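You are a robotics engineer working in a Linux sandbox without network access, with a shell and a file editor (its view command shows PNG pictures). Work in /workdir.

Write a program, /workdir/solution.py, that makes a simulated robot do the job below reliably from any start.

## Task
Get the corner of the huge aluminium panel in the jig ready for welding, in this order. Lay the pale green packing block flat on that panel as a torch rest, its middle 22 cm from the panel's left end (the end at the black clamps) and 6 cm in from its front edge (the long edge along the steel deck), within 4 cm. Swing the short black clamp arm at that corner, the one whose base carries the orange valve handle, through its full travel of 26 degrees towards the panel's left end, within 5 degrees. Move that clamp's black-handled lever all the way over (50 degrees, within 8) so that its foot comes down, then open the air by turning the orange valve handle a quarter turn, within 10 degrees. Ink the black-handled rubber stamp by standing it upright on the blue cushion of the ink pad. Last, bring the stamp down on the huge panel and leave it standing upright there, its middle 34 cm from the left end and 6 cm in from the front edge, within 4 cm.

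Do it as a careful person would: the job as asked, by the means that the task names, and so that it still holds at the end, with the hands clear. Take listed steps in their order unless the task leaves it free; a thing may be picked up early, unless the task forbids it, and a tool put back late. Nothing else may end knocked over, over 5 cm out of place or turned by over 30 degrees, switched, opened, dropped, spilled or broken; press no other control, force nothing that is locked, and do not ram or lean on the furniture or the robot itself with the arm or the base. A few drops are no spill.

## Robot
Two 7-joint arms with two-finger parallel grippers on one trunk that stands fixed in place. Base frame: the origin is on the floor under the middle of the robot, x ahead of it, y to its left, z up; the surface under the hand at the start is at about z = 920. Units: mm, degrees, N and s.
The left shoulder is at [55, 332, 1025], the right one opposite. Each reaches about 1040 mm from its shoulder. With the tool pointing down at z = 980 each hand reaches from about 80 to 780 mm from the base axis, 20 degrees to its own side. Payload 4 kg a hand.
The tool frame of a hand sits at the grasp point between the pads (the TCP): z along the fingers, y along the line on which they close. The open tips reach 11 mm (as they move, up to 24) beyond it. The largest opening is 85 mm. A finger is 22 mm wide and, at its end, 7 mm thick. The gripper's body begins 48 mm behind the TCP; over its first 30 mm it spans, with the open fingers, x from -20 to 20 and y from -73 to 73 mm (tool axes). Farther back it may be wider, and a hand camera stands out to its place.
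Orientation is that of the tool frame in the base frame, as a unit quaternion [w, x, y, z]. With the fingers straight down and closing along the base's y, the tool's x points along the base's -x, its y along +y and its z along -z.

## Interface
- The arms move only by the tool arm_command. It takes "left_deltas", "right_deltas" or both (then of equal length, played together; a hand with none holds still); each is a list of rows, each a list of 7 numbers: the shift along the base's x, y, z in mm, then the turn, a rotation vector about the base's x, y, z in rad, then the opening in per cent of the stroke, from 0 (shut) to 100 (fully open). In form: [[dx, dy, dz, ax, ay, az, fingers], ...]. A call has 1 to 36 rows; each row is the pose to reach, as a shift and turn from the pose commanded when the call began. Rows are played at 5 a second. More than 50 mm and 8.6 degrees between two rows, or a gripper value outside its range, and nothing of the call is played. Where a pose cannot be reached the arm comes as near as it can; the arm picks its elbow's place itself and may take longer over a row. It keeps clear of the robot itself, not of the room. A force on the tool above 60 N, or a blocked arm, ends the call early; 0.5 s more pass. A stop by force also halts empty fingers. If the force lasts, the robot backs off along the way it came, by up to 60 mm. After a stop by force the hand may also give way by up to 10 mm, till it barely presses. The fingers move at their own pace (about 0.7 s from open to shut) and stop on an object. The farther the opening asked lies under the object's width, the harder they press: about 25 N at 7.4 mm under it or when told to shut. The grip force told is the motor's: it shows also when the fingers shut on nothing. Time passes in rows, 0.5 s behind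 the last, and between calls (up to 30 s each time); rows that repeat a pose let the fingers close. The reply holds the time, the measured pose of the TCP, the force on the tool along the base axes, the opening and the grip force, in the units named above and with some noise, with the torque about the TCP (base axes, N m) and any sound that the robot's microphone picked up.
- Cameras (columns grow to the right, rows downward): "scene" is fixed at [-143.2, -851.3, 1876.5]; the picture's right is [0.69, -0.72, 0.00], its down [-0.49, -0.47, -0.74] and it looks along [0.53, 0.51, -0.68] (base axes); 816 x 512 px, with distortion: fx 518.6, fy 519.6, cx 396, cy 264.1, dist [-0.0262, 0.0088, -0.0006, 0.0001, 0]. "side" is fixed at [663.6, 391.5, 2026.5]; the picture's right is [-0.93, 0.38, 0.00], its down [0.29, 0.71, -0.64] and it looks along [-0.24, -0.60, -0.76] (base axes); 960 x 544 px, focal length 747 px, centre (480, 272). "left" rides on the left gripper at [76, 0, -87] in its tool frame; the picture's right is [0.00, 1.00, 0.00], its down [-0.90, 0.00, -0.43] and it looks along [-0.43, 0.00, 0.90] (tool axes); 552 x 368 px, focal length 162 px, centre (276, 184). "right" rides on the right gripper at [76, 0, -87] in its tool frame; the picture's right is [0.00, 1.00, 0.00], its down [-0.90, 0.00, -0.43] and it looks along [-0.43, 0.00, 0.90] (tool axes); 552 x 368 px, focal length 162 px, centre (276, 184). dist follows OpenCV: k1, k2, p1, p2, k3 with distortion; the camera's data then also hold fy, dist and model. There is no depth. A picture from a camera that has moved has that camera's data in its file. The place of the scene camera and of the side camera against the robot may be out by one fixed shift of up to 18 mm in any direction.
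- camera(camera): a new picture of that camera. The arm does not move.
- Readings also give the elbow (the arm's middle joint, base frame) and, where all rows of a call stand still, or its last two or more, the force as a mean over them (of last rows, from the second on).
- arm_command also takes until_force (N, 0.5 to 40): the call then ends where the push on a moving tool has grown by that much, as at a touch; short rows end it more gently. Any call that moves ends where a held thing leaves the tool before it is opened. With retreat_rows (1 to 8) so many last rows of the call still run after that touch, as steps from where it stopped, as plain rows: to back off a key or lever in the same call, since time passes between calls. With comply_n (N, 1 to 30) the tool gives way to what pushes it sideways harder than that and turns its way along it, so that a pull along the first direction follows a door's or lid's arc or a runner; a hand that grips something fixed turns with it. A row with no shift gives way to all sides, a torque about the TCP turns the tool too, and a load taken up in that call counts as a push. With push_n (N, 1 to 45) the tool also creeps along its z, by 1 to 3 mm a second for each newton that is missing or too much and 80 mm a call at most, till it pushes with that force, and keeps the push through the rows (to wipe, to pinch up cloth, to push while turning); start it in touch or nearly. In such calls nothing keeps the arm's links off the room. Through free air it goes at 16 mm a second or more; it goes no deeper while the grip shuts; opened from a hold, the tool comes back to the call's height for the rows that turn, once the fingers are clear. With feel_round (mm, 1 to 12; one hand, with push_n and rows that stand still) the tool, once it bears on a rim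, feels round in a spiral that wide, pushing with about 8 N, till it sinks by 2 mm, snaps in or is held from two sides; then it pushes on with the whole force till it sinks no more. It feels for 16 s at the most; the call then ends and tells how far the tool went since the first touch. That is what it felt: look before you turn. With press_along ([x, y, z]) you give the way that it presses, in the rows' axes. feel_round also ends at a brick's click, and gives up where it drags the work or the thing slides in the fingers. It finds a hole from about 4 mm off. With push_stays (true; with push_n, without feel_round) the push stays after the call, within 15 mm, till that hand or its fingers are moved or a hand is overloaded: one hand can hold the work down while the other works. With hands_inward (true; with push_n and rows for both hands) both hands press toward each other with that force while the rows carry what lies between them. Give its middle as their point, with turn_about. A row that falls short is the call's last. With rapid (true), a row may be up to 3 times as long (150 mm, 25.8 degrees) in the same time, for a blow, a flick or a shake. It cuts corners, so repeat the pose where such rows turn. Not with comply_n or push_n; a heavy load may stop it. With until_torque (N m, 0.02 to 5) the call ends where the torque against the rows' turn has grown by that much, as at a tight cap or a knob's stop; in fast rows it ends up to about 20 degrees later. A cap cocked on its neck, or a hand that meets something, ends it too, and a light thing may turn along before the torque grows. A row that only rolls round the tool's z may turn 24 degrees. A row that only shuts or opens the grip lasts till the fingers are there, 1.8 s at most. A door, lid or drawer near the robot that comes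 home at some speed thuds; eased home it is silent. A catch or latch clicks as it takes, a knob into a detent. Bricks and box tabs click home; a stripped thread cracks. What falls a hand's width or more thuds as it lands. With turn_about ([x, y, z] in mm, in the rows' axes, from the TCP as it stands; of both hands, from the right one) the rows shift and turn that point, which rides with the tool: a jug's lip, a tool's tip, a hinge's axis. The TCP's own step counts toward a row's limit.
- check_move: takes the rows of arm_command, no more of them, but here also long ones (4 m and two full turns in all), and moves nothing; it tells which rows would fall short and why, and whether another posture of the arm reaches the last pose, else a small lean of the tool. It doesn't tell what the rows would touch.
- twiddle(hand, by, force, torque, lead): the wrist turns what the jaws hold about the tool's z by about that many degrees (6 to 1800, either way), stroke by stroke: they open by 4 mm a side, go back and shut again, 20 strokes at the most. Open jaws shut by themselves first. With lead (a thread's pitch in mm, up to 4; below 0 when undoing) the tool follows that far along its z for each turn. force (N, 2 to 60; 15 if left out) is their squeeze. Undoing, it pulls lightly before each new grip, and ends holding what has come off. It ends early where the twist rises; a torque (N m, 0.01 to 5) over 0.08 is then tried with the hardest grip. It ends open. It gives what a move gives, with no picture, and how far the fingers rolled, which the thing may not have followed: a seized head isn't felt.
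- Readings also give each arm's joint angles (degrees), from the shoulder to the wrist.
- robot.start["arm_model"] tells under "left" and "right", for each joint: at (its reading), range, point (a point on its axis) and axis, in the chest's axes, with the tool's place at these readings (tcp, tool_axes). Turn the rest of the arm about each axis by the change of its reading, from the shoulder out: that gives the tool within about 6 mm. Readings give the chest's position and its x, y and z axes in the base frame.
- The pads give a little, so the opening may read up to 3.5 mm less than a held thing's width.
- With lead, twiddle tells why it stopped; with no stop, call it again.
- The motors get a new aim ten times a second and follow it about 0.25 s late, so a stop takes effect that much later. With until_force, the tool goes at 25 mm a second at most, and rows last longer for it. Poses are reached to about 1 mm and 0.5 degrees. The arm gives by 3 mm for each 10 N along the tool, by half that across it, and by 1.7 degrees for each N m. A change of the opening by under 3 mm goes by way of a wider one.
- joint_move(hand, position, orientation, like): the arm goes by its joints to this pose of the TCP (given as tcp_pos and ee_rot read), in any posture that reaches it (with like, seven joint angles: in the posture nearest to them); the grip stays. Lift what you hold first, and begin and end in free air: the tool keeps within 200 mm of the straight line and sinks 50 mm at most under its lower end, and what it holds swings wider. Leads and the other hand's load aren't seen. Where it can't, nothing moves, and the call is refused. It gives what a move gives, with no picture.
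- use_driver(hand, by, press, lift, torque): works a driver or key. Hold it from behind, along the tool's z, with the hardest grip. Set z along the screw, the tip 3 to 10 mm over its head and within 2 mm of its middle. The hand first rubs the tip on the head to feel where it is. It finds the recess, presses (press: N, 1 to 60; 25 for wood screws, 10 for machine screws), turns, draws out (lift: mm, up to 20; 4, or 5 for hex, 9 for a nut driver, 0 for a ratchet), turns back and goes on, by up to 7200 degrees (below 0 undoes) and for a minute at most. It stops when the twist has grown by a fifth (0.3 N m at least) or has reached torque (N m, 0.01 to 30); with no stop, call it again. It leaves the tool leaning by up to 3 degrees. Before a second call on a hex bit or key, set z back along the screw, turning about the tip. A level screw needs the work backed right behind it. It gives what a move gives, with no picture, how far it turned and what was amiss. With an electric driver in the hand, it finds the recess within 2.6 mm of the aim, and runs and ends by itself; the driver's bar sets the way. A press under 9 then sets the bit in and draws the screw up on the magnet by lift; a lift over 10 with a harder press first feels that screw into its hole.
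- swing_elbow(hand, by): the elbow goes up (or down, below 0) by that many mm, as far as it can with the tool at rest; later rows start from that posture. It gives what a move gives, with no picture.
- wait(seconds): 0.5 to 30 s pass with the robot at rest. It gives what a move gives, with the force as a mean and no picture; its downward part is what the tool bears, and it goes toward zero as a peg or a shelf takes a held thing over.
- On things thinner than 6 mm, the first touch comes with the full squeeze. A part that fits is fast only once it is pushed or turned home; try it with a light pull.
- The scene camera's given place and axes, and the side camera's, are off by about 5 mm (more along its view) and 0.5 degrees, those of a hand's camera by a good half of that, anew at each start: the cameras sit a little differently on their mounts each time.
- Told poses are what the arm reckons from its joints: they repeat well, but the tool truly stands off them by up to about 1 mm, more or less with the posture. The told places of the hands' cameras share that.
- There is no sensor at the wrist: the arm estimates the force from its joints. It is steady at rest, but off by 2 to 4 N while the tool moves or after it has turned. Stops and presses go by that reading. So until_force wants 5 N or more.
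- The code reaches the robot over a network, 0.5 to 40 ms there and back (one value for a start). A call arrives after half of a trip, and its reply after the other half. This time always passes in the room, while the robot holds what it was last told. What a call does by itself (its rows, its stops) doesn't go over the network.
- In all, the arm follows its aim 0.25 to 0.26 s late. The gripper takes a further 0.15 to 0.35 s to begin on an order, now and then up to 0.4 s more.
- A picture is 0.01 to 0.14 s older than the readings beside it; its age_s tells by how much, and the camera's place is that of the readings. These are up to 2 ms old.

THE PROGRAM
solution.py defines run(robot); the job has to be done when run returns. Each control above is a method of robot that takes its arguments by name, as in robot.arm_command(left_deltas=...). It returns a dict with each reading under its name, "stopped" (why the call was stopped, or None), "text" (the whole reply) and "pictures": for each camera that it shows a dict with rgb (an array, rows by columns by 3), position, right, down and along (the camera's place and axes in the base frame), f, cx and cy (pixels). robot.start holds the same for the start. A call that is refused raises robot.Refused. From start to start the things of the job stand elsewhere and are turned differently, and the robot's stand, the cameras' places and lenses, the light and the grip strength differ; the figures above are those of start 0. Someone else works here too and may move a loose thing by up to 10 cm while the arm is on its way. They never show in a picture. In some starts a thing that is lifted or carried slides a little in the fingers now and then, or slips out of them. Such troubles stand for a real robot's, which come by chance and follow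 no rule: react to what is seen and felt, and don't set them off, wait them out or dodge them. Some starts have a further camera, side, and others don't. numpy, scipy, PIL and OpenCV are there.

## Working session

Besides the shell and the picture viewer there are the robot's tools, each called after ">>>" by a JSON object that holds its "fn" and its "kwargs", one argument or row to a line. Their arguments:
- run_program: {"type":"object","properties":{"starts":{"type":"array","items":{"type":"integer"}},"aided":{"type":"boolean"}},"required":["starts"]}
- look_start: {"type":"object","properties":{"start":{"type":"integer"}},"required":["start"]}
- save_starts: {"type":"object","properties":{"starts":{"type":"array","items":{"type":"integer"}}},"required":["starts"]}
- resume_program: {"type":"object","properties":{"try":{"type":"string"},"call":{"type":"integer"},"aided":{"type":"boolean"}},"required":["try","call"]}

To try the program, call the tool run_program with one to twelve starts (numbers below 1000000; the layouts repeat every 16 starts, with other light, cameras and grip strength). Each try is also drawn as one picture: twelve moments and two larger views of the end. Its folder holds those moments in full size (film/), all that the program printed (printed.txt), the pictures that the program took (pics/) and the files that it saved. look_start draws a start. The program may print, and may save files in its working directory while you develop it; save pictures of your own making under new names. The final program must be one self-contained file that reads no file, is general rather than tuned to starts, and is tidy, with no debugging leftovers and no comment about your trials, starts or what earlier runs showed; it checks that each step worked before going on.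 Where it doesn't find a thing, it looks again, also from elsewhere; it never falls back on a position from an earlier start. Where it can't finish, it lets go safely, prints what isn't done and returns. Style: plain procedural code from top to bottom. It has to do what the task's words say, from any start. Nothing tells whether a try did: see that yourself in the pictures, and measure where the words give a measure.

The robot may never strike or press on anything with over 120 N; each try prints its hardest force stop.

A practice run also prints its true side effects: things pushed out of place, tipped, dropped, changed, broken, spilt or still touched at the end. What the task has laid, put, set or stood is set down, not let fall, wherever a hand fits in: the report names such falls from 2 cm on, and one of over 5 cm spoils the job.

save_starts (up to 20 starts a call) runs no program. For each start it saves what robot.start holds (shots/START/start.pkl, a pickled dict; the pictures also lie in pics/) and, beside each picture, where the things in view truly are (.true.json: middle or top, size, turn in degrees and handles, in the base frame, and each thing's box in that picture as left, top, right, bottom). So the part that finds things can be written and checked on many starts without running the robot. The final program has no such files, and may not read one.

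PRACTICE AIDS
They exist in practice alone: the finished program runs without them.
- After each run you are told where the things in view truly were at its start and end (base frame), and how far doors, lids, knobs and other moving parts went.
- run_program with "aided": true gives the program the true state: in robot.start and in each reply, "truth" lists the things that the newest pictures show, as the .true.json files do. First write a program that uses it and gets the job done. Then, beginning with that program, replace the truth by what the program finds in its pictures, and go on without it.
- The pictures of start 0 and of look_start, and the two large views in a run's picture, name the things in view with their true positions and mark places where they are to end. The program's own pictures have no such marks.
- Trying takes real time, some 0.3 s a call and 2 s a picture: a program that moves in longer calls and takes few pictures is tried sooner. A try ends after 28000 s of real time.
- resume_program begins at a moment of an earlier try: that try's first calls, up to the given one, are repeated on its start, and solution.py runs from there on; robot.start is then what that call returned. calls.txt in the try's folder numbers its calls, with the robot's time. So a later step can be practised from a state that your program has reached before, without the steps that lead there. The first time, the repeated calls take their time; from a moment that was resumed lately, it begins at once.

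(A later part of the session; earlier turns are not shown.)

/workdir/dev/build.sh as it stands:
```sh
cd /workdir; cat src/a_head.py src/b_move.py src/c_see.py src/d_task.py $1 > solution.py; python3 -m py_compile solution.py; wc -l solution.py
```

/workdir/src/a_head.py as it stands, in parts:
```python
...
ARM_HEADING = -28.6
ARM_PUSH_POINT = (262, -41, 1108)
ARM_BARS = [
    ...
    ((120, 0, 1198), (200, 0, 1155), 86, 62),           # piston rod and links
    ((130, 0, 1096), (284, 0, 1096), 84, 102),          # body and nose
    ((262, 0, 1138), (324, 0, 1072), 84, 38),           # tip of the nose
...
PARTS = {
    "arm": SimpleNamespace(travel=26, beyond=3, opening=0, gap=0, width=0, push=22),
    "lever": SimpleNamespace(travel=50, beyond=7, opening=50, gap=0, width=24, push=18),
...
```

```bash
cd /workdir && ls runs/008_start4; cut -c1-230 runs/008_start4/log.txt
```

```text
calls.txt
film
film.png
log.txt
pics
printed.txt
solution.py
jig [ 320. -165.] -0.00 score 1.6 err [-19. -15.]
spot pad aside [ 322. -747.  920.] 70 up fit 0.91 err 21 dyaw 1 ([339.0, -735.0, 934.0], -111.0, None)
spot pad aside [ 324. -754.  920.] 70 up fit 0.92 err 24 dyaw 1 ([339.0, -735.0, 934.0], -111.0, None)
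spot block aside [ 224. -590.  920.] 9 up fit 0.92 err 22 dyaw 1 ([240.0, -574.0, 928.0], 8.0, 0)
plan (168, 1) lean 0 (1, 0, 0, 13)
   # 1 arm_c 12 t 9.8 p [396.5, -595.0, 1178.9] F [-0.3, -0.3, -0.2] gap 85.1 q [-59, 19, -35, 61, 11, 101, -151] cpu 6.8
hover -> True
   # 2 camera right
jig [ 338. -146.] 0.05 score 44.6 err [-1.  4.]
   # 3 camera right
spot block  [ 238. -571.  920.] 9 up fit 0.92 err 4 dyaw 1 
rests_at block -> False
plan (1872, 15) lean 30 (1, 43, 43, 54)
   # 4 arm_c 7 t 14.0 p [305.9, -588.1, 1091.5] F [0.8, -1.1, 0.1] gap 85.1 q [-85, 1, -28, 98, -13, 73, -115] cpu 1.8
   # 5 arm_c 7 t 15.9 p [213.0, -574.7, 1010.7] F [1.2, -0.2, -2.5] gap 85.1 q [-100, 0, -10, 121, -32, 66, -64] 
   # 6 arm_c 5 t 18.0 p [213.0, -574.9, 1010.8] F [0.3, 0.1, -2.3] gap 66.5 q [-100, 0, -10, 121, -32, 66, -65] 
   # 7 camera right
spot block  [ 240. -571.  920.] 7 up fit 0.93 err 3 dyaw -1 
   # 8 arm_c 3 10 t 20.4 p [224.9, -572.9, 985.0] F [0.2, 0.8, 1.0] gap 66.5 q [-98, 2, -11, 125, -34, 60, -66] 
   # 9 camera right
spot pad aside [ 346. -735.  920.] 73 up fit 0.78 err 7 dyaw 4 ([339.0, -735.0, 934.0], -111.0, None)
spot block  [ 240. -572.  920.] 7 up fit 0.94 err 2 dyaw -1 
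   # 10 arm_c 3 10 t 22.5 p [231.3, -572.3, 966.0] F [-0.8, 1.3, 0.0] gap 66.5 q [-97, 4, -11, 127, -35, 55, -64] 
   # 11 camera right
spot block  [ 241. -571.  920.] 7 up fit 0.92 err 3 dyaw -1 
   # 12 arm_c 3 10 t 24.4 p [237.5, -571.5, 946.4] F [0.6, -1.3, 0.4] gap 66.5 q [-101, 7, -18, 130, -37, 50, -63] 
   # 13 camera right
spot block  [ 238. -572.  920.] 8 up fit 0.91 err 3 dyaw 0 
   # 14 arm_c 5 t 27.4 p [237.7, -571.5, 946.6] F [0.1, -1.1, 0.0] gap 38.0 q [-101, 7, -18, 130, -37, 50, -63] 
   # 15 arm_c 5 t 28.9 p [237.3, -570.9, 984.9] F [-0.7, -0.8, -1.0] gap 38.0 q [-101, 2, -17, 125, -35, 58, -67] 
   # 16 arm_c 36 t 36.6 p [623.2, -367.7, 983.8] F [-3.5, -0.8, -3.1] gap 38.0 q [-33, 48, -35, 59, -4, 82, -81] 
   # 17 arm_c 2 t 37.5 p [623.2, -367.0, 983.3] F [-1.7, -0.3, -2.3] gap 38.0 q [-34, 48, -35, 59, -4, 82, -81] 
   # 18 arm_c 11 6 t 39.9 p [623.8, -367.9, 969.3] F [0.7, -1.5, 2.4] gap 38.0 q [-34, 48, -34, 61, -4, 80, -80]  stopped in row 9 (right hand): the force on the tool changed by as much as was asked; the commanded pose now l
   # 19 arm_c 5 t 42.0 p [623.8, -367.9, 969.3] F [0.0, -1.3, 2.1] gap 54.3 q [-34, 48, -34, 61, -4, 80, -80] 
   # 20 arm_c 7 t 43.9 p [623.8, -389.8, 1033.6] F [-1.0, -1.0, 1.6] gap 54.3 q [-33, 47, -34, 50, -5, 91, -81] 
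   # 21 camera right
spot block  [ 619. -366.  943.] 91 up fit 0.92 err 5 dyaw -0 
rests_at block -> True
put block -> True
plan (312, 11) lean 90 (0, 0, 0, 9)
   # 22 arm_c 8 t 46.7 p [563.3, -387.4, 1070.4] F [-0.5, -1.2, -0.2] gap 54.3 q [-65, 42, -51, 84, -28, 68, -56] 
   # 23 arm_c 8 t 48.8 p [502.3, -383.0, 1108.6] F [1.7, -1.9, -0.2] gap 54.3 q [-87, 57, -66, 107, -47, 58, -25] 
   # 24 arm_c 5 t 51.0 p [502.3, -383.1, 1108.7] F [1.4, -1.9, -0.8] gap 0.0 q [-87, 57, -66, 107, -47, 58, -25] 
   # 25 arm_c 4 22 t 53.7 p [528.4, -338.1, 1107.0] F [-7.8, -5.6, 0.2] gap 0.0 q [-81, 58, -68, 109, -52, 51, -22] 
   # 26 arm_c 6 22 t 55.4 p [541.2, -323.7, 1106.9] F [-4.4, -5.5, -0.1] gap 0.0 q [-77, 58, -67, 106, -51, 52, -23] 
   # 27 arm_c 6 22 t 57.1 p [552.4, -310.6, 1107.7] F [-9.2, -6.2, -3.5] gap 0.0 q [-72, 58, -65, 102, -48, 55, -26] 
   # 28 arm_c 6 22 t 58.8 p [562.8, -297.1, 1107.8] F [-6.5, -9.8, -3.2] gap 0.0 q [-68, 60, -65, 97, -46, 58, -30] 
   # 29 arm_c 6 22 t 60.5 p [571.6, -282.5, 1107.8] F [-4.3, -7.7, -3.7] gap 0.0 q [-64, 61, -64, 94, -44, 60, -31] 
   # 30 arm_c 6 22 t 62.2 p [579.6, -267.5, 1108.3] F [-5.5, -8.0, -1.8] gap 0.0 q [-60, 61, -63, 90, -43, 62, -33] 
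   # 31 arm_c 6 22 t 63.9 p [586.6, -252.8, 1108.0] F [-4.1, -9.4, -0.7] gap 0.0 q [-56, 63, -62, 86, -41, 66, -35] 
   # 32 arm_c 6 22 t 65.6 p [592.8, -236.3, 1108.4] F [-4.0, -9.5, -0.5] gap 0.0 q [-52, 63, -62, 82, -40, 68, -36] 
   # 33 arm_c 29 12 t 68.3 p [593.3, -236.2, 1108.0] F [1.0, -2.6, -0.5] gap 0.0 q [-51, 64, -61, 80, -40, 71, -38]  stopped in row 11 (right hand): the force on the tool changed by as much as was asked; the commanded pose now 
stroke -> 23.080402010050253
   # 34 arm_c 4 t 69.6 p [590.1, -260.1, 1109.8] F [0.6, 2.2, 0.0] gap 0.0 q [-53, 64, -60, 78, -38, 74, -39] 
   # 35 arm_c 17 8 t 73.4 p [592.7, -236.2, 1108.2] F [-1.3, -2.3, -1.2] gap 0.0 q [-51, 64, -61, 80, -40, 71, -37]  stopped in row 16 (right hand): the force on the tool changed by as much as was asked; the commanded pose now 
still_there arm -> True
   # 36 arm_c 6 t 75.1 p [589.1, -291.7, 1107.6] F [-1.1, -1.3, -0.1] gap 0.0 q [-54, 64, -59, 75, -38, 78, -39] 
plan (312, 11) lean 90 (0, 0, 0, 3)
   # 37 arm_c 3 t 76.7 p [581.4, -298.1, 1107.3] F [0.5, -0.4, -0.1] gap 0.0 q [-57, 63, -59, 80, -39, 75, -38] 
   # 38 arm_c 4 22 t 79.3 p [589.3, -245.2, 1108.6] F [-1.8, -0.9, 0.4] gap 0.0 q [-54, 63, -61, 84, -41, 68, -35] 
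   # 39 arm_c 2 22 t 80.2 p [589.8, -243.2, 1108.6] F [-1.4, -1.7, 0.6] gap 0.0 q [-54, 62, -61, 84, -42, 68, -36] 
   # 40 arm_c 2 22 t 81.2 p [589.9, -243.3, 1107.3] F [0.7, -0.1, -0.6] gap 0.0 q [-54, 62, -61, 84, -41, 68, -35] 
   # 41 arm_c 2 22 t 82.1 p [591.4, -241.2, 1108.2] F [1.1, 1.7, -1.1] gap 0.0 q [-53, 63, -61, 82, -41, 69, -36] 
   # 42 arm_c 2 22 t 83.2 p [591.3, -240.8, 1108.1] F [0.8, -0.5, 0.8] gap 0.0 q [-53, 63, -61, 83, -41, 68, -36] 
   # 43 arm_c 2 22 t 84.1 p [591.2, -238.2, 1107.7] F [-0.9, 1.7, 0.5] gap 0.0 q [-52, 63, -61, 82, -41, 69, -36] 
   # 44 arm_c 2 22 t 85.0 p [592.4, -237.7, 1108.7] F [-0.8, -0.5, -1.1] gap 0.0 q [-52, 63, -61, 82, -41, 69, -36] 
   # 45 arm_c 2 22 t 85.9 p [591.9, -236.4, 1107.4] F [0.6, -1.1, 0.6] gap 0.0 q [-52, 63, -60, 82, -41, 69, -36] 
   # 46 arm_c 28 12 t 88.5 p [592.4, -236.2, 1107.1] F [-0.1, -1.2, -1.9] gap 0.0 q [-51, 64, -60, 80, -40, 71, -37]  stopped in row 10 (right hand): the force on the tool changed by as much as was asked; the commanded pose now 
stroke -> 23.03045377641979
   # 47 arm_c 4 t 89.8 p [590.7, -260.6, 1107.7] F [0.3, 0.5, -0.2] gap 0.0 q [-52, 64, -59, 78, -39, 75, -38] 
   # 48 arm_c 17 8 t 93.7 p [592.5, -236.2, 1107.5] F [0.8, -2.1, -1.1] gap 0.0 q [-51, 63, -60, 80, -41, 71, -37]  stopped in row 17 (right hand): the force on the tool changed by as much as was asked; the commanded pose now 
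still_there arm -> True
   # 49 arm_c 6 t 95.4 p [588.8, -291.5, 1106.4] F [-0.1, 0.6, 0.0] gap 0.0 q [-54, 64, -58, 75, -39, 79, -38] 
plan (312, 11) lean 90 (0, 0, 0, 3)
   # 50 arm_c 2 t 96.8 p [581.6, -298.8, 1108.0] F [0.8, -0.6, 0.4] gap 0.0 q [-57, 62, -58, 80, -40, 76, -37] 
   # 51 arm_c 4 22 t 99.5 p [589.2, -244.7, 1108.3] F [-0.9, -1.2, 0.2] gap 0.0 q [-54, 62, -60, 84, -42, 68, -35] 
   # 52 arm_c 2 22 t 100.3 p [589.2, -245.0, 1108.6] F [0.1, 0.2, 0.7] gap 0.0 q [-54, 62, -60, 84, -42, 68, -35] 
   # 53 arm_c 2 22 t 101.3 p [591.0, -241.6, 1107.4] F [-0.4, 1.3, -1.1] gap 0.0 q [-53, 62, -60, 83, -42, 68, -35] 
   # 54 arm_c 2 22 t 102.2 p [590.4, -241.6, 1108.0] F [-0.2, -0.3, 0.0] gap 0.0 q [-53, 62, -60, 84, -42, 68, -35] 
   # 55 arm_c 2 22 t 103.1 p [591.1, -241.1, 1108.1] F [1.8, -0.9, 0.0] gap 0.0 q [-52, 62, -60, 82, -41, 69, -36] 
   # 56 arm_c 2 22 t 104.0 p [591.2, -238.6, 1107.9] F [-0.4, 0.5, 0.3] gap 0.0 q [-52, 62, -60, 83, -42, 69, -35] 
   # 57 arm_c 2 22 t 104.9 p [591.6, -237.6, 1107.9] F [-0.6, -0.3, -0.1] gap 0.0 q [-52, 62, -60, 83, -42, 69, -35] 
   # 58 arm_c 2 22 t 105.8 p [592.8, -236.5, 1108.4] F [-0.1, -1.0, -0.4] gap 0.0 q [-52, 62, -60, 82, -41, 70, -36] 
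   # 59 arm_c 28 12 t 108.3 p [593.2, -236.2, 1108.1] F [-0.3, -1.3, 0.4] gap 0.0 q [-50, 63, -59, 80, -41, 72, -37]  stopped in row 10 (right hand): the force on the tool changed by as much as was asked; the commanded pose now 
stroke -> 23.0729002960308
   # 60 arm_c 4 t 109.7 p [590.4, -260.8, 1108.0] F [-0.8, 1.6, 0.7] gap 0.0 q [-52, 63, -59, 78, -40, 75, -38] 
   # 61 arm_c 17 8 t 113.4 p [592.8, -236.2, 1108.1] F [0.5, -3.3, 0.4] gap 0.0 q [-50, 63, -59, 80, -41, 72, -37]  stopped in row 16 (right hand): the force on the tool changed by as much as was asked; the commanded pose now 
still_there arm -> True
   # 62 arm_c 6 t 115.2 p [588.4, -291.1, 1107.7] F [1.6, -0.7, 0.2] gap 0.0 q [-54, 64, -57, 75, -39, 79, -38] 
plan (312, 11) lean 90 (0, 0, 0, 3)
   # 63 arm_c 2 t 116.5 p [582.0, -298.5, 1108.7] F [0.3, -0.6, -0.9] gap 0.0 q [-57, 62, -58, 80, -41, 76, -37] 
   # 64 arm_c 4 22 t 119.2 p [589.3, -245.8, 1107.6] F [2.2, 0.3, 1.4] gap 0.0 q [-54, 62, -59, 84, -43, 69, -34] 
   # 65 arm_c 2 22 t 120.0 p [590.3, -243.8, 1108.6] F [-2.4, -0.6, -0.3] gap 0.0 q [-53, 61, -59, 83, -43, 69, -35] 
   # 66 arm_c 2 22 t 121.0 p [590.1, -242.4, 1107.9] F [1.2, -1.2, 1.6] gap 0.0 q [-53, 62, -59, 84, -43, 69, -34] 
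   # 67 arm_c 2 22 t 121.9 p [590.8, -241.2, 1108.1] F [0.0, -0.4, 0.5] gap 0.0 q [-53, 62, -59, 83, -43, 69, -35] 
   # 68 arm_c 2 22 t 122.8 p [591.0, -240.1, 1107.9] F [0.8, 0.0, -1.3] gap 0.0 q [-52, 62, -59, 83, -43, 69, -35] 
   # 69 arm_c 2 22 t 123.7 p [591.6, -238.5, 1107.9] F [-0.3, 0.9, 0.0] gap 0.0 q [-52, 62, -59, 82, -43, 70, -35] 
   # 70 arm_c 2 22 t 124.6 p [591.8, -238.1, 1107.3] F [0.3, 0.7, 0.4] gap 0.0 q [-52, 62, -59, 82, -42, 70, -35] 
   # 71 arm_c 2 22 t 125.5 p [592.7, -236.8, 1107.7] F [0.9, -0.3, 0.2] gap 0.0 q [-51, 62, -59, 82, -42, 70, -35] 
   # 72 arm_c 28 12 t 128.1 p [593.6, -236.3, 1108.4] F [-1.8, -2.2, -1.1] gap 0.0 q [-50, 62, -58, 80, -42, 72, -36]  stopped in row 10 (right hand): the force on the tool changed by as much as was asked; the commanded pose now 
stroke -> 23.104468561872153
   # 73 arm_c 4 t 129.4 p [590.9, -260.4, 1108.8] F [-0.8, 1.6, -1.1] gap 0.0 q [-52, 63, -58, 78, -41, 75, -37] 
   # 74 arm_c 17 8 t 133.2 p [592.8, -236.4, 1108.3] F [-0.6, -2.8, 0.9] gap 0.0 q [-50, 62, -58, 80, -42, 72, -36]  stopped in row 16 (right hand): the force on the tool changed by as much as was asked; the commanded pose now 
still_there arm -> True
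   # 75 arm_c 6 t 134.9 p [588.8, -291.2, 1108.3] F [0.2, -0.9, -0.8] gap 0.0 q [-53, 63, -56, 75, -40, 80, -38] 
work arm -> False
```

```bash
cd /workdir && ls runs; ls runs/006_start4; grep -n "arm\b\|swing" runs/006_start4/printed.txt | head; sed -n 1,60p runs/006_start4/log.txt | cut -c1-200; grep -n "PUSH_POINT\|ARM_HEADING" dev/aided.py
```

```text
003_start1
004_start2
005_start0
005_start2
006_start10
006_start11
006_start4
006_start6
007_start10
007_start2
007_start3
007_start5
008_start4
calls.txt
film
film.png
pics
printed.txt
solution.py
42:plan arm [[-0.0, -0.87, 0.49], [0.0, 0.49, 0.87], [-1.0, 0.0, -0.0]]
92:   # 77 swing  {'by': 150} t 121.3 p [253.7, -94.5, 1177.5] F [0.8, 1.5, 1.2] T [-0.02, -0.03, -0.1] gap 42.6 0.1 q [17, -12, -24, 93, -5, 83, 48]  right hand out of reach, approached as far as the arm can: row 1
93:   # 78 swing  {'by': 150} t 122.1 p [253.7, -94.5, 1177.4] F [0.5, 1.2, 1.3] T [-0.01, -0.1, -0.13] gap 42.6 0.0 q [17, -12, -24, 93, -5, 83, 48]  right hand out of reach, approached as far as the arm can: row 1
73:        frames=hinge_pose(cell,part,angles)@shift(ARM_PUSH_POINT)sed: can't read runs/006_start4/log.txt: No such file or directory
```

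View /workdir/runs/008_start4/film.png

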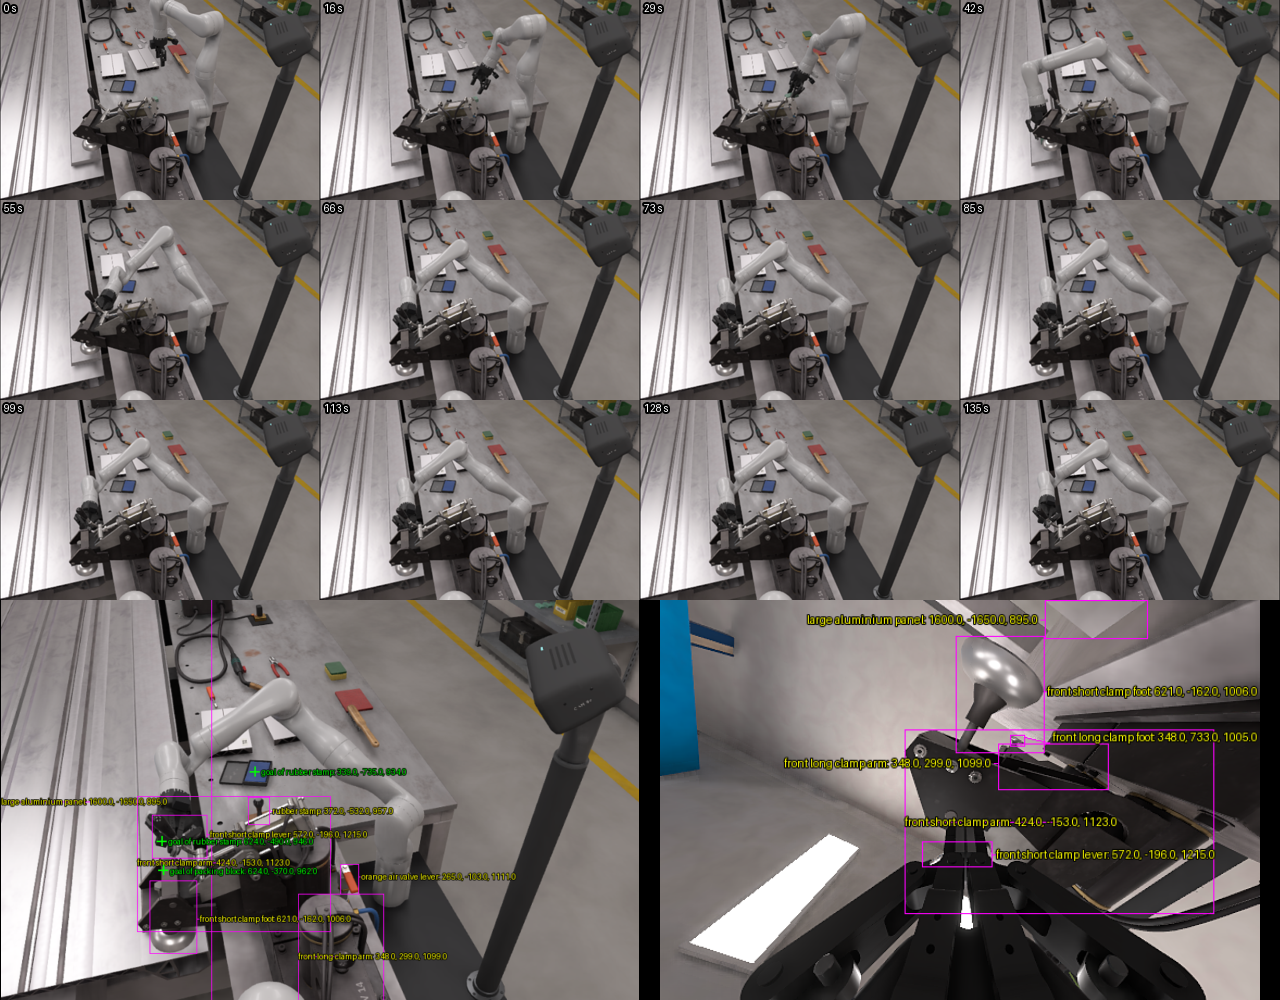

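```bash
cd /workdir && for s in 4 6 11; do echo == $s; grep -n -A16 "plan arm" runs/006_start$s/printed.txt | cut -c1-170 | tail -12; done; sed -n 60,135p dev/aided.py
```

```text
== 4
47-   # 38 arm_c 7 {'until_force': 20} t 50.1 p [546.4, -324.9, 1107.6] F [-5.1, -8.4, -2.4] T [0.32, 0.11, 0.07] gap 0.0 24.4 q [-47, 38, -14, 105, -76, 89, -37] 
48-   # 39 arm_c 7 {'until_force': 20} t 52.0 p [558.3, -309.5, 1107.4] F [-2.2, -8.9, 1.0] T [-0.2, 0.0, 0.07] gap 0.0 24.2 q [-44, 40, -15, 101, -75, 89, -40] 
49-   # 40 arm_c 6 {'until_force': 20} t 53.7 p [568.1, -295.4, 1107.5] F [-3.5, -11.8, -3.4] T [-0.04, 0.41, -0.23] gap 0.0 24.4 q [-42, 42, -15, 96, -73, 90, -43] 
50-   # 41 arm_c 6 {'until_force': 20} t 55.4 p [576.6, -280.6, 1107.8] F [2.4, -9.0, -1.5] T [-0.03, -0.18, 0.4] gap 0.0 23.9 q [-39, 44, -16, 92, -72, 91, -45] 
51-   # 42 arm_c 6 {'until_force': 20} t 57.1 p [585.1, -263.3, 1107.8] F [-0.6, -10.2, -4.3] T [-0.21, 0.03, -0.42] gap 0.0 24.1 q [-37, 46, -17, 88, -71, 91, -47] 
52-   # 43 arm_c 6 {'until_force': 20} t 58.8 p [591.5, -247.8, 1107.8] F [3.4, -12.3, -3.5] T [-0.17, -0.09, 0.15] gap 0.0 24.6 q [-34, 48, -17, 84, -70, 93, -50] 
53-   # 44 arm_c 6 {'until_force': 20} t 60.5 p [596.1, -236.3, 1107.8] F [-2.7, -19.2, -1.2] T [0.07, 0.05, 0.16] gap 0.0 20.1 q [-32, 50, -18, 79, -68, 95, -52] 
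54-   # 45 arm_c 15 {'until_force': 20} t 63.0 p [596.6, -236.5, 1108.3] F [-3.3, -3.9, 1.0] T [0.02, -0.03, -0.24] gap 0.0 24.5 q [-32, 51, -18, 77, -67, 96, -54]  stopp
55-angles [0.0, 0.3, 0.0]
56-   # 47 arm_c 5  t 64.5 p [596.5, -236.5, 1108.3] F [-3.0, -4.2, 0.5] T [0.06, 0.0, -0.22] gap 0.0 24.7 q [-32, 51, -18, 77, -67, 96, -54] 
57-   # 48 arm_c 3  t 65.6 p [595.6, -238.4, 1107.9] F [-0.4, -1.0, 1.1] T [-0.07, 0.25, -0.07] gap 0.0 23.9 q [-32, 50, -18, 79, -68, 95, -52] 
58-   # 49 arm_c 6  t 67.3 p [592.0, -293.8, 1107.6] F [-0.2, 0.9, 0.1] T [0.01, 0.1, -0.1] gap 0.0 24.5 q [-36, 52, -17, 74, -66, 101, -55] 
== 6
47-   # 38 arm_c 7 {'until_force': 20} t 49.4 p [546.2, -374.7, 1107.3] F [-5.9, -9.1, -2.4] T [0.18, -0.13, 0.18] gap 0.0 26.8 q [-65, 46, -37, 98, -63, 79, -31] 
48-   # 39 arm_c 6 {'until_force': 20} t 51.1 p [558.0, -359.8, 1107.5] F [-6.9, -8.5, -0.3] T [0.05, 0.13, -0.37] gap 0.0 26.6 q [-62, 48, -38, 94, -60, 80, -34] 
49-   # 40 arm_c 6 {'until_force': 20} t 52.8 p [567.8, -345.5, 1107.7] F [-2.5, -7.3, -1.1] T [-0.23, -0.01, 0.19] gap 0.0 26.7 q [-59, 50, -38, 90, -59, 81, -37] 
50-   # 41 arm_c 6 {'until_force': 20} t 54.5 p [576.9, -329.8, 1107.4] F [-0.7, -11.5, -3.5] T [0.16, 0.01, 0.41] gap 0.0 26.8 q [-55, 52, -38, 86, -58, 82, -39] 
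51-   # 42 arm_c 6 {'until_force': 20} t 56.2 p [584.8, -314.4, 1107.8] F [-0.8, -8.9, -3.4] T [-0.11, 0.1, -0.25] gap 0.0 26.9 q [-52, 53, -38, 81, -56, 85, -42] 
52-   # 43 arm_c 6 {'until_force': 20} t 57.9 p [591.5, -297.5, 1107.7] F [3.2, -11.0, -2.3] T [-0.08, 0.02, 0.13] gap 0.0 26.5 q [-49, 55, -38, 78, -55, 86, -43] 
53-   # 44 arm_c 6 {'until_force': 20} t 59.6 p [596.1, -286.0, 1107.8] F [-1.3, -16.8, -0.2] T [0.05, 0.01, 0.2] gap 0.0 23.3 q [-45, 57, -38, 74, -53, 89, -46] 
54-   # 45 arm_c 15 {'until_force': 20} t 61.9 p [597.1, -286.0, 1108.3] F [-2.1, -4.8, -0.7] T [0.17, -0.03, -0.29] gap 0.0 26.1 q [-45, 57, -38, 72, -53, 90, -47]  stop
55-angles [0.0, 0.3, 0.0]
56-   # 47 arm_c 5  t 63.5 p [597.1, -286.0, 1108.3] F [-0.9, -3.7, -0.9] T [0.13, -0.01, -0.24] gap 0.0 23.0 q [-45, 57, -38, 72, -53, 90, -47] 
57-   # 48 arm_c 3  t 64.6 p [596.0, -287.5, 1108.2] F [-0.9, 0.3, -1.1] T [0.18, 0.01, -0.12] gap 0.0 26.7 q [-45, 57, -38, 73, -53, 89, -46] 
58-   # 49 arm_c 6  t 66.3 p [592.6, -343.0, 1107.8] F [-2.0, 1.2, -0.1] T [0.05, 0.04, -0.34] gap 0.0 26.5 q [-48, 59, -36, 66, -51, 96, -49] 
== 11
47-   # 38 arm_c 7 {'until_force': 20} t 52.8 p [645.9, -381.0, 1103.1] F [-7.2, -8.8, 0.5] T [0.57, -0.4, 0.16] gap 0.0 22.7 q [-50, 44, -25, 85, -68, 75, -25] 
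48-   # 39 arm_c 7 {'until_force': 20} t 54.8 p [660.6, -363.3, 1102.8] F [-2.5, -7.3, 6.3] T [-0.24, 0.18, 0.14] gap 0.0 20.8 q [-46, 47, -24, 78, -65, 78, -29] 
49-   # 40 arm_c 6 {'until_force': 20} t 56.5 p [670.6, -347.9, 1102.2] F [-3.2, -9.4, 3.8] T [0.23, -0.05, -0.09] gap 0.0 23.0 q [-44, 49, -25, 75, -64, 79, -30] 
50-   # 41 arm_c 7 {'until_force': 20} t 58.4 p [680.0, -332.3, 1102.2] F [-0.5, -11.6, 3.5] T [0.06, 0.08, 0.18] gap 0.0 22.8 q [-41, 51, -25, 69, -62, 82, -33] 
51-   # 42 arm_c 6 {'until_force': 20} t 60.2 p [688.2, -316.8, 1101.8] F [1.2, -11.5, 3.2] T [0.23, 0.02, 0.15] gap 0.0 22.9 q [-38, 54, -25, 63, -60, 84, -36] 
52-   # 43 arm_c 6 {'until_force': 20} t 61.9 p [694.3, -299.9, 1101.7] F [5.1, -10.0, 3.5] T [-0.09, 0.0, -0.01] gap 0.0 22.3 q [-35, 56, -25, 58, -59, 87, -38] 
53-   # 44 arm_c 6 {'until_force': 20} t 63.6 p [699.2, -288.6, 1101.6] F [-3.8, -18.3, 2.9] T [0.17, -0.02, 0.1] gap 0.0 20.7 q [-33, 59, -25, 51, -57, 91, -41] 
54-   # 45 arm_c 16 {'until_force': 20} t 66.5 p [700.5, -288.6, 1101.2] F [-3.1, -1.4, -1.7] T [0.25, 0.02, -0.4] gap 0.0 22.4 q [-32, 61, -25, 47, -56, 94, -43]  stoppe
55-angles [0.0, 0.4, 0.0]
56-   # 47 arm_c 5  t 68.1 p [700.5, -288.6, 1101.2] F [-1.9, -0.7, -1.9] T [0.28, 0.01, -0.39] gap 0.0 23.4 q [-32, 61, -25, 47, -56, 94, -43] 
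57-   # 48 arm_c 3  t 69.2 p [698.6, -290.2, 1102.5] F [-1.0, 1.8, -3.0] T [0.31, 0.05, -0.26] gap 0.0 22.6 q [-32, 60, -25, 50, -57, 92, -42] 
58-   # 49 arm_c 6  t 71.0 p [691.4, -344.6, 1110.4] F [-1.0, 0.4, -1.4] T [0.17, 0.07, -0.3] gap 0.0 22.7 q [-36, 62, -24, 43, -56, 99, -45] 
            set_fingers(cell,60); glide(cell,[shift(70*Z)@tool_pose(cell)],60); continue
        if apart(goalf(),goal,30)>4: print('GOALMOVED')
        glide(cell,[shift(-6*Z)@p[-2]],0,12,until_force=6); truth_pose(cell,name)
        set_fingers(cell,stages[-1].gap)
        glide(cell,[p[-1]],stages[-1].gap,70)
        cell.things[name]=truth_pose(cell,name)
        return

def hinge_paths(cell,part):
    if part=='arm':
        hold=turn(X,90)@grips(range(0,360,15),range(-60,61,10),0); opening=width=0; travel_=26; over=3
        costs=0.3*lean(turn(X,-90)@hold)
        angles=np.linspace(cell.angles[part]-1,travel_+over,9)
        frames=hinge_pose(cell,part,angles)@shift(ARM_PUSH_POINT)
    elif part=='lever':
        hold=turn(Y,22)@grips(range(0,360,15),range(-120,121,15)); opening,width=50,24; travel_=50; over=4
        costs=0.1*lean(hold)
        angles=np.linspace(cell.angles[part],travel_+over,9)
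        frames=hinge_pose(cell,part,angles)@shift(KNOB_BALL)
    else:
        hold=np.concatenate([turn(X,-b)@grips((0,180),range(-30,31,10))@shift(-6*Z) for b in (0,10,20)]); opening,width=42,22; travel_=90; over=8
        costs=0.7*lean(hold)
        angles=np.linspace(cell.angles[part],travel_+over,9)
        frames=hinge_pose(cell,part,angles)@shift(48*X)
    hold=hold[:,None]
    if part=='valve':
        hold=moved(hold,0,np.linspace(0,1,9)[:,None]*np.cross(hold[...,:3,2],-Z))
    held=frames[None]@hold
    back=shift(-55*Z)
    paths=np.concatenate([held[:,:1]@back,held,held[:,-1:]@back],1)
    an=np.clip([angles[0],*angles,angles[-1]],0,travel_); gaps=[opening]*2+[width]*7+[opening]*2
    return paths,costs,[stage_of(cell,g,(),(part,),**{part:a}) for g,a in zip(gaps,an)]

def hinge(cell,part):
    paths,costs,stages=hinge_paths(cell,part)
    op=stages[0].gap
    set_fingers(cell,op)
    p=reach(cell,paths,costs,stages); print('plan',part,p[0,:3,:3].round(2).tolist())
    truth_angle(cell,part)
    glide(cell,[p[1]],op,until_force=12); truth_angle(cell,part)
    set_fingers(cell,0); g=22 if part=='valve' else 0
    if g: set_fingers(cell,g)
    for k in range(2,10):
        s=glide(cell,[p[k]],g,25 if k<9 else 10,until_force={'arm':20,'lever':15,'valve':12}[part])
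        if s and k>7: break
    truth_angle(cell,part)
    set_fingers(cell,op)
    if op==0: glide(cell,[between(tool_pose(cell),p[7],0.3)],op,30)
    glide(cell,[tool_pose(cell)@shift(-55*Z)],op,60); cell.angles[part]=truth_angle(cell,part); cell.robot.camera(camera='scene')

def plain_posture(cell,twist):
    arm,now,here=cell.arms[cell.hand],joints(cell),tool_pose(cell)
    q=np.tile((0,0.3,0,1.5,0,1.5,now[6]),(8,1)); q[:,0]=np.linspace(-2.8,2.8,8)
    for _ in range(8):
        q[:,2]=np.radians(twist)
        q,ok=inverse(arm,here,q)
    q=wrap(q,2*np.pi)
    return q[np.argmin(np.abs(q[:,[2,4]]-(np.radians(twist),0)).sum(1)+9*~ok+9*(q[:,3]<0))]

def untwist(cell,twist=0):
    q=plain_posture(cell,twist); h=cell.hand
    line=np.linspace(joints(cell),q,20); arm=cell.arms[h]; air=stage_of(cell,85); T=forward(arm,line)[0]
    print('untwist',np.degrees(q).round(),'dev',np.linalg.norm(T[:,:3,3]-T[0,:3,3],axis=1).max().round(),hand_room(T,air).min(0).round(),arm_room(arm,line,air).min(0).round())
    if hasattr(cell.robot,'joint_move'):
        cell.readings.update(cell.robot.joint_move(hand=h,position=cell.readings[h+'_tcp_pos'],orientation=cell.readings[h+'_ee_rot'],like=np.degrees(q).tolist()))
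    else: cell.readings[h+'_joint angles']=np.degrees(q)

def view_paths(cell,spot,distance):
    poses=np.concatenate([shift(spot)@grips(range(0,360,15),range(-30,31,15))@shift((-76,0,87-d)) for d in(distance,distance+50)])
    return poses[:,None],0.5*lean(poses)+0.1*np.linalg.norm(poses[:,:3,3]-spot,axis=1),[stage_of(cell,85)]

def view(cell,spot,distance):
    reach(cell,*view_paths(cell,place(cell.jig,spot),distance))
    cell.robot.camera(camera=cell.hand); cell.robot.camera(camera='scene')

def make_cell(robot,t):
```

```bash
cd /workdir && python3 - <<'E'
p='src/a_head.py'; s=open(p).read()
s=s.replace("ARM_PUSH_POINT = (262, -41, 1108)","ARM_PUSH_POINT = (262, -50, 1108)")
s=s.replace("((130, 0, 1096), (284, 0, 1096), 84, 102)","((130, 0, 1096), (284, 0, 1096), 96, 102)")
s=s.replace("travel=26, beyond=3,","travel=26, beyond=4,")
open(p,'w').write(s)
E
sh dev/build.sh dev/spy.py
```

```text
1052 solution.py
```

>>> {"fn": "run_program", "kwargs": {
  "starts": [2],
  "aided": true
}}

```text
start 2: the program ran to its end; ended at 286 s after 134 calls; force stops 0; side effects: none; picture: runs/009_start2/film.png
truly, at the start (base frame, mm): packing block middle [210.0, -573.0, 928.0], turned -146.0 degrees; large aluminium panel middle [1600.0, -1700.0, 895.0], turned -90.0 degrees; front short clamp arm middle [414.0, -240.0, 1123.0], turned to -26.0 degrees (shut 0.0, open -26.0); front short clamp lever middle [528.0, -343.0, 1215.0], turned to 0.0 degrees (shut 0.0, open 50.0); orange air valve lever middle [265.0, -153.0, 1111.0], turned to 0.0 degrees (shut 0.0, open 90.0); rubber stamp middle [396.0, -596.0, 957.0], turned -29.0 degrees; ink pad top [344.0, -712.0, 934.0], turned -127.0 degrees; front long clamp arm middle [348.0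, 249.0, 1099.0], turned to 0.0 degrees (shut 0.0, open -55.0); ink pad middle [373.0, -734.0, 928.0], turned -127.0 degrees; front long clamp lever middle [384.0, 588.0, 1233.0], turned to 0.0 degrees (shut 0.0, open 70.0); front long clamp foot middle [348.0, 683.0, 1005.0], slid to 0.0 (shut 0.0, open 44.0); wire brush middle [-41.0, -968.0, 940.0], turned -90.0 degrees; aluminium test panel middle [190.0, -1060.0, 931.0], turned -87.0 degrees
truly, at the end (base frame, mm): packing block middle [622.0, -431.0, 951.0], turned -121.0 degrees; large aluminium panel middle [1600.0, -1700.0, 895.0], turned -90.0 degrees; front short clamp arm middle [424.0, -204.0, 1123.0], turned to -0.5 degrees (shut 0.0, open -26.0); front short clamp lever middle [598.0, -249.0, 1170.0], turned to 50.0 degrees (shut 0.0, open 50.0); orange air valve lever middle [237.0, -181.0, 1111.0], turned to 89.1 degrees (shut 0.0, open 90.0); rubber stamp middle [396.0, -596.0, 957.0], turned -29.0 degrees; ink pad top [344.0, -712.0, 934.0], turned -127.0 degrees; front long clamp arm middle [348.0, 249.0, 1099.0], turned to 0.0 degrees (shut 0.0, open -55.0); front long clamp lever middle [384.0, 588.0, 1233.0], turned to 0.0 degrees (shut 0.0, open 70.0); front long clamp foot middle [348.0, 683.0, 1005.0], slid to 0.0 (shut 0.0, open 44.0)
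truly, parts that move: front short clamp arm turns from 0 (shut) to -26 (open) degrees: -26 at the start, -26 to 0 on the way, -0.5 at the end; front short clamp lever turns from 0 (shut) to 50 (open) degrees: 0 at the start, 0 to 50 on the way, 50 at the end; orange air valve lever turns from 0 (shut) to 90 (open) degrees: 0 at the start, 0 to 90 on the way, 89.1 at the end; front long clamp arm turns from 0 (shut) to -55 (open) degrees: 0 at the start, 0 to 0 on the way, 0 at the end; front long clamp lever turns from 0 (shut) to 70 (open) degrees: 0 at the start, 0 to 0 on the way, 0 at the end; front long clamp foot slides from 0 (shut) to 44 (open) mm: 0 at the start, 0 to 0 on the way, 0 at the end; front short clamp foot slides from 0 (shut) to 44 (open) mm: 0 at the start, 0 to 42.6 on the way, 42.6 at the end
Done: find the jig
Done: lay the packing block on the panel
Done: swing the short clamp arm
Done: move the clamp's lever over
Not done: open the air valve; ink the stamp; stand the stamp on the panel; confirm that block and stamp are in place
```

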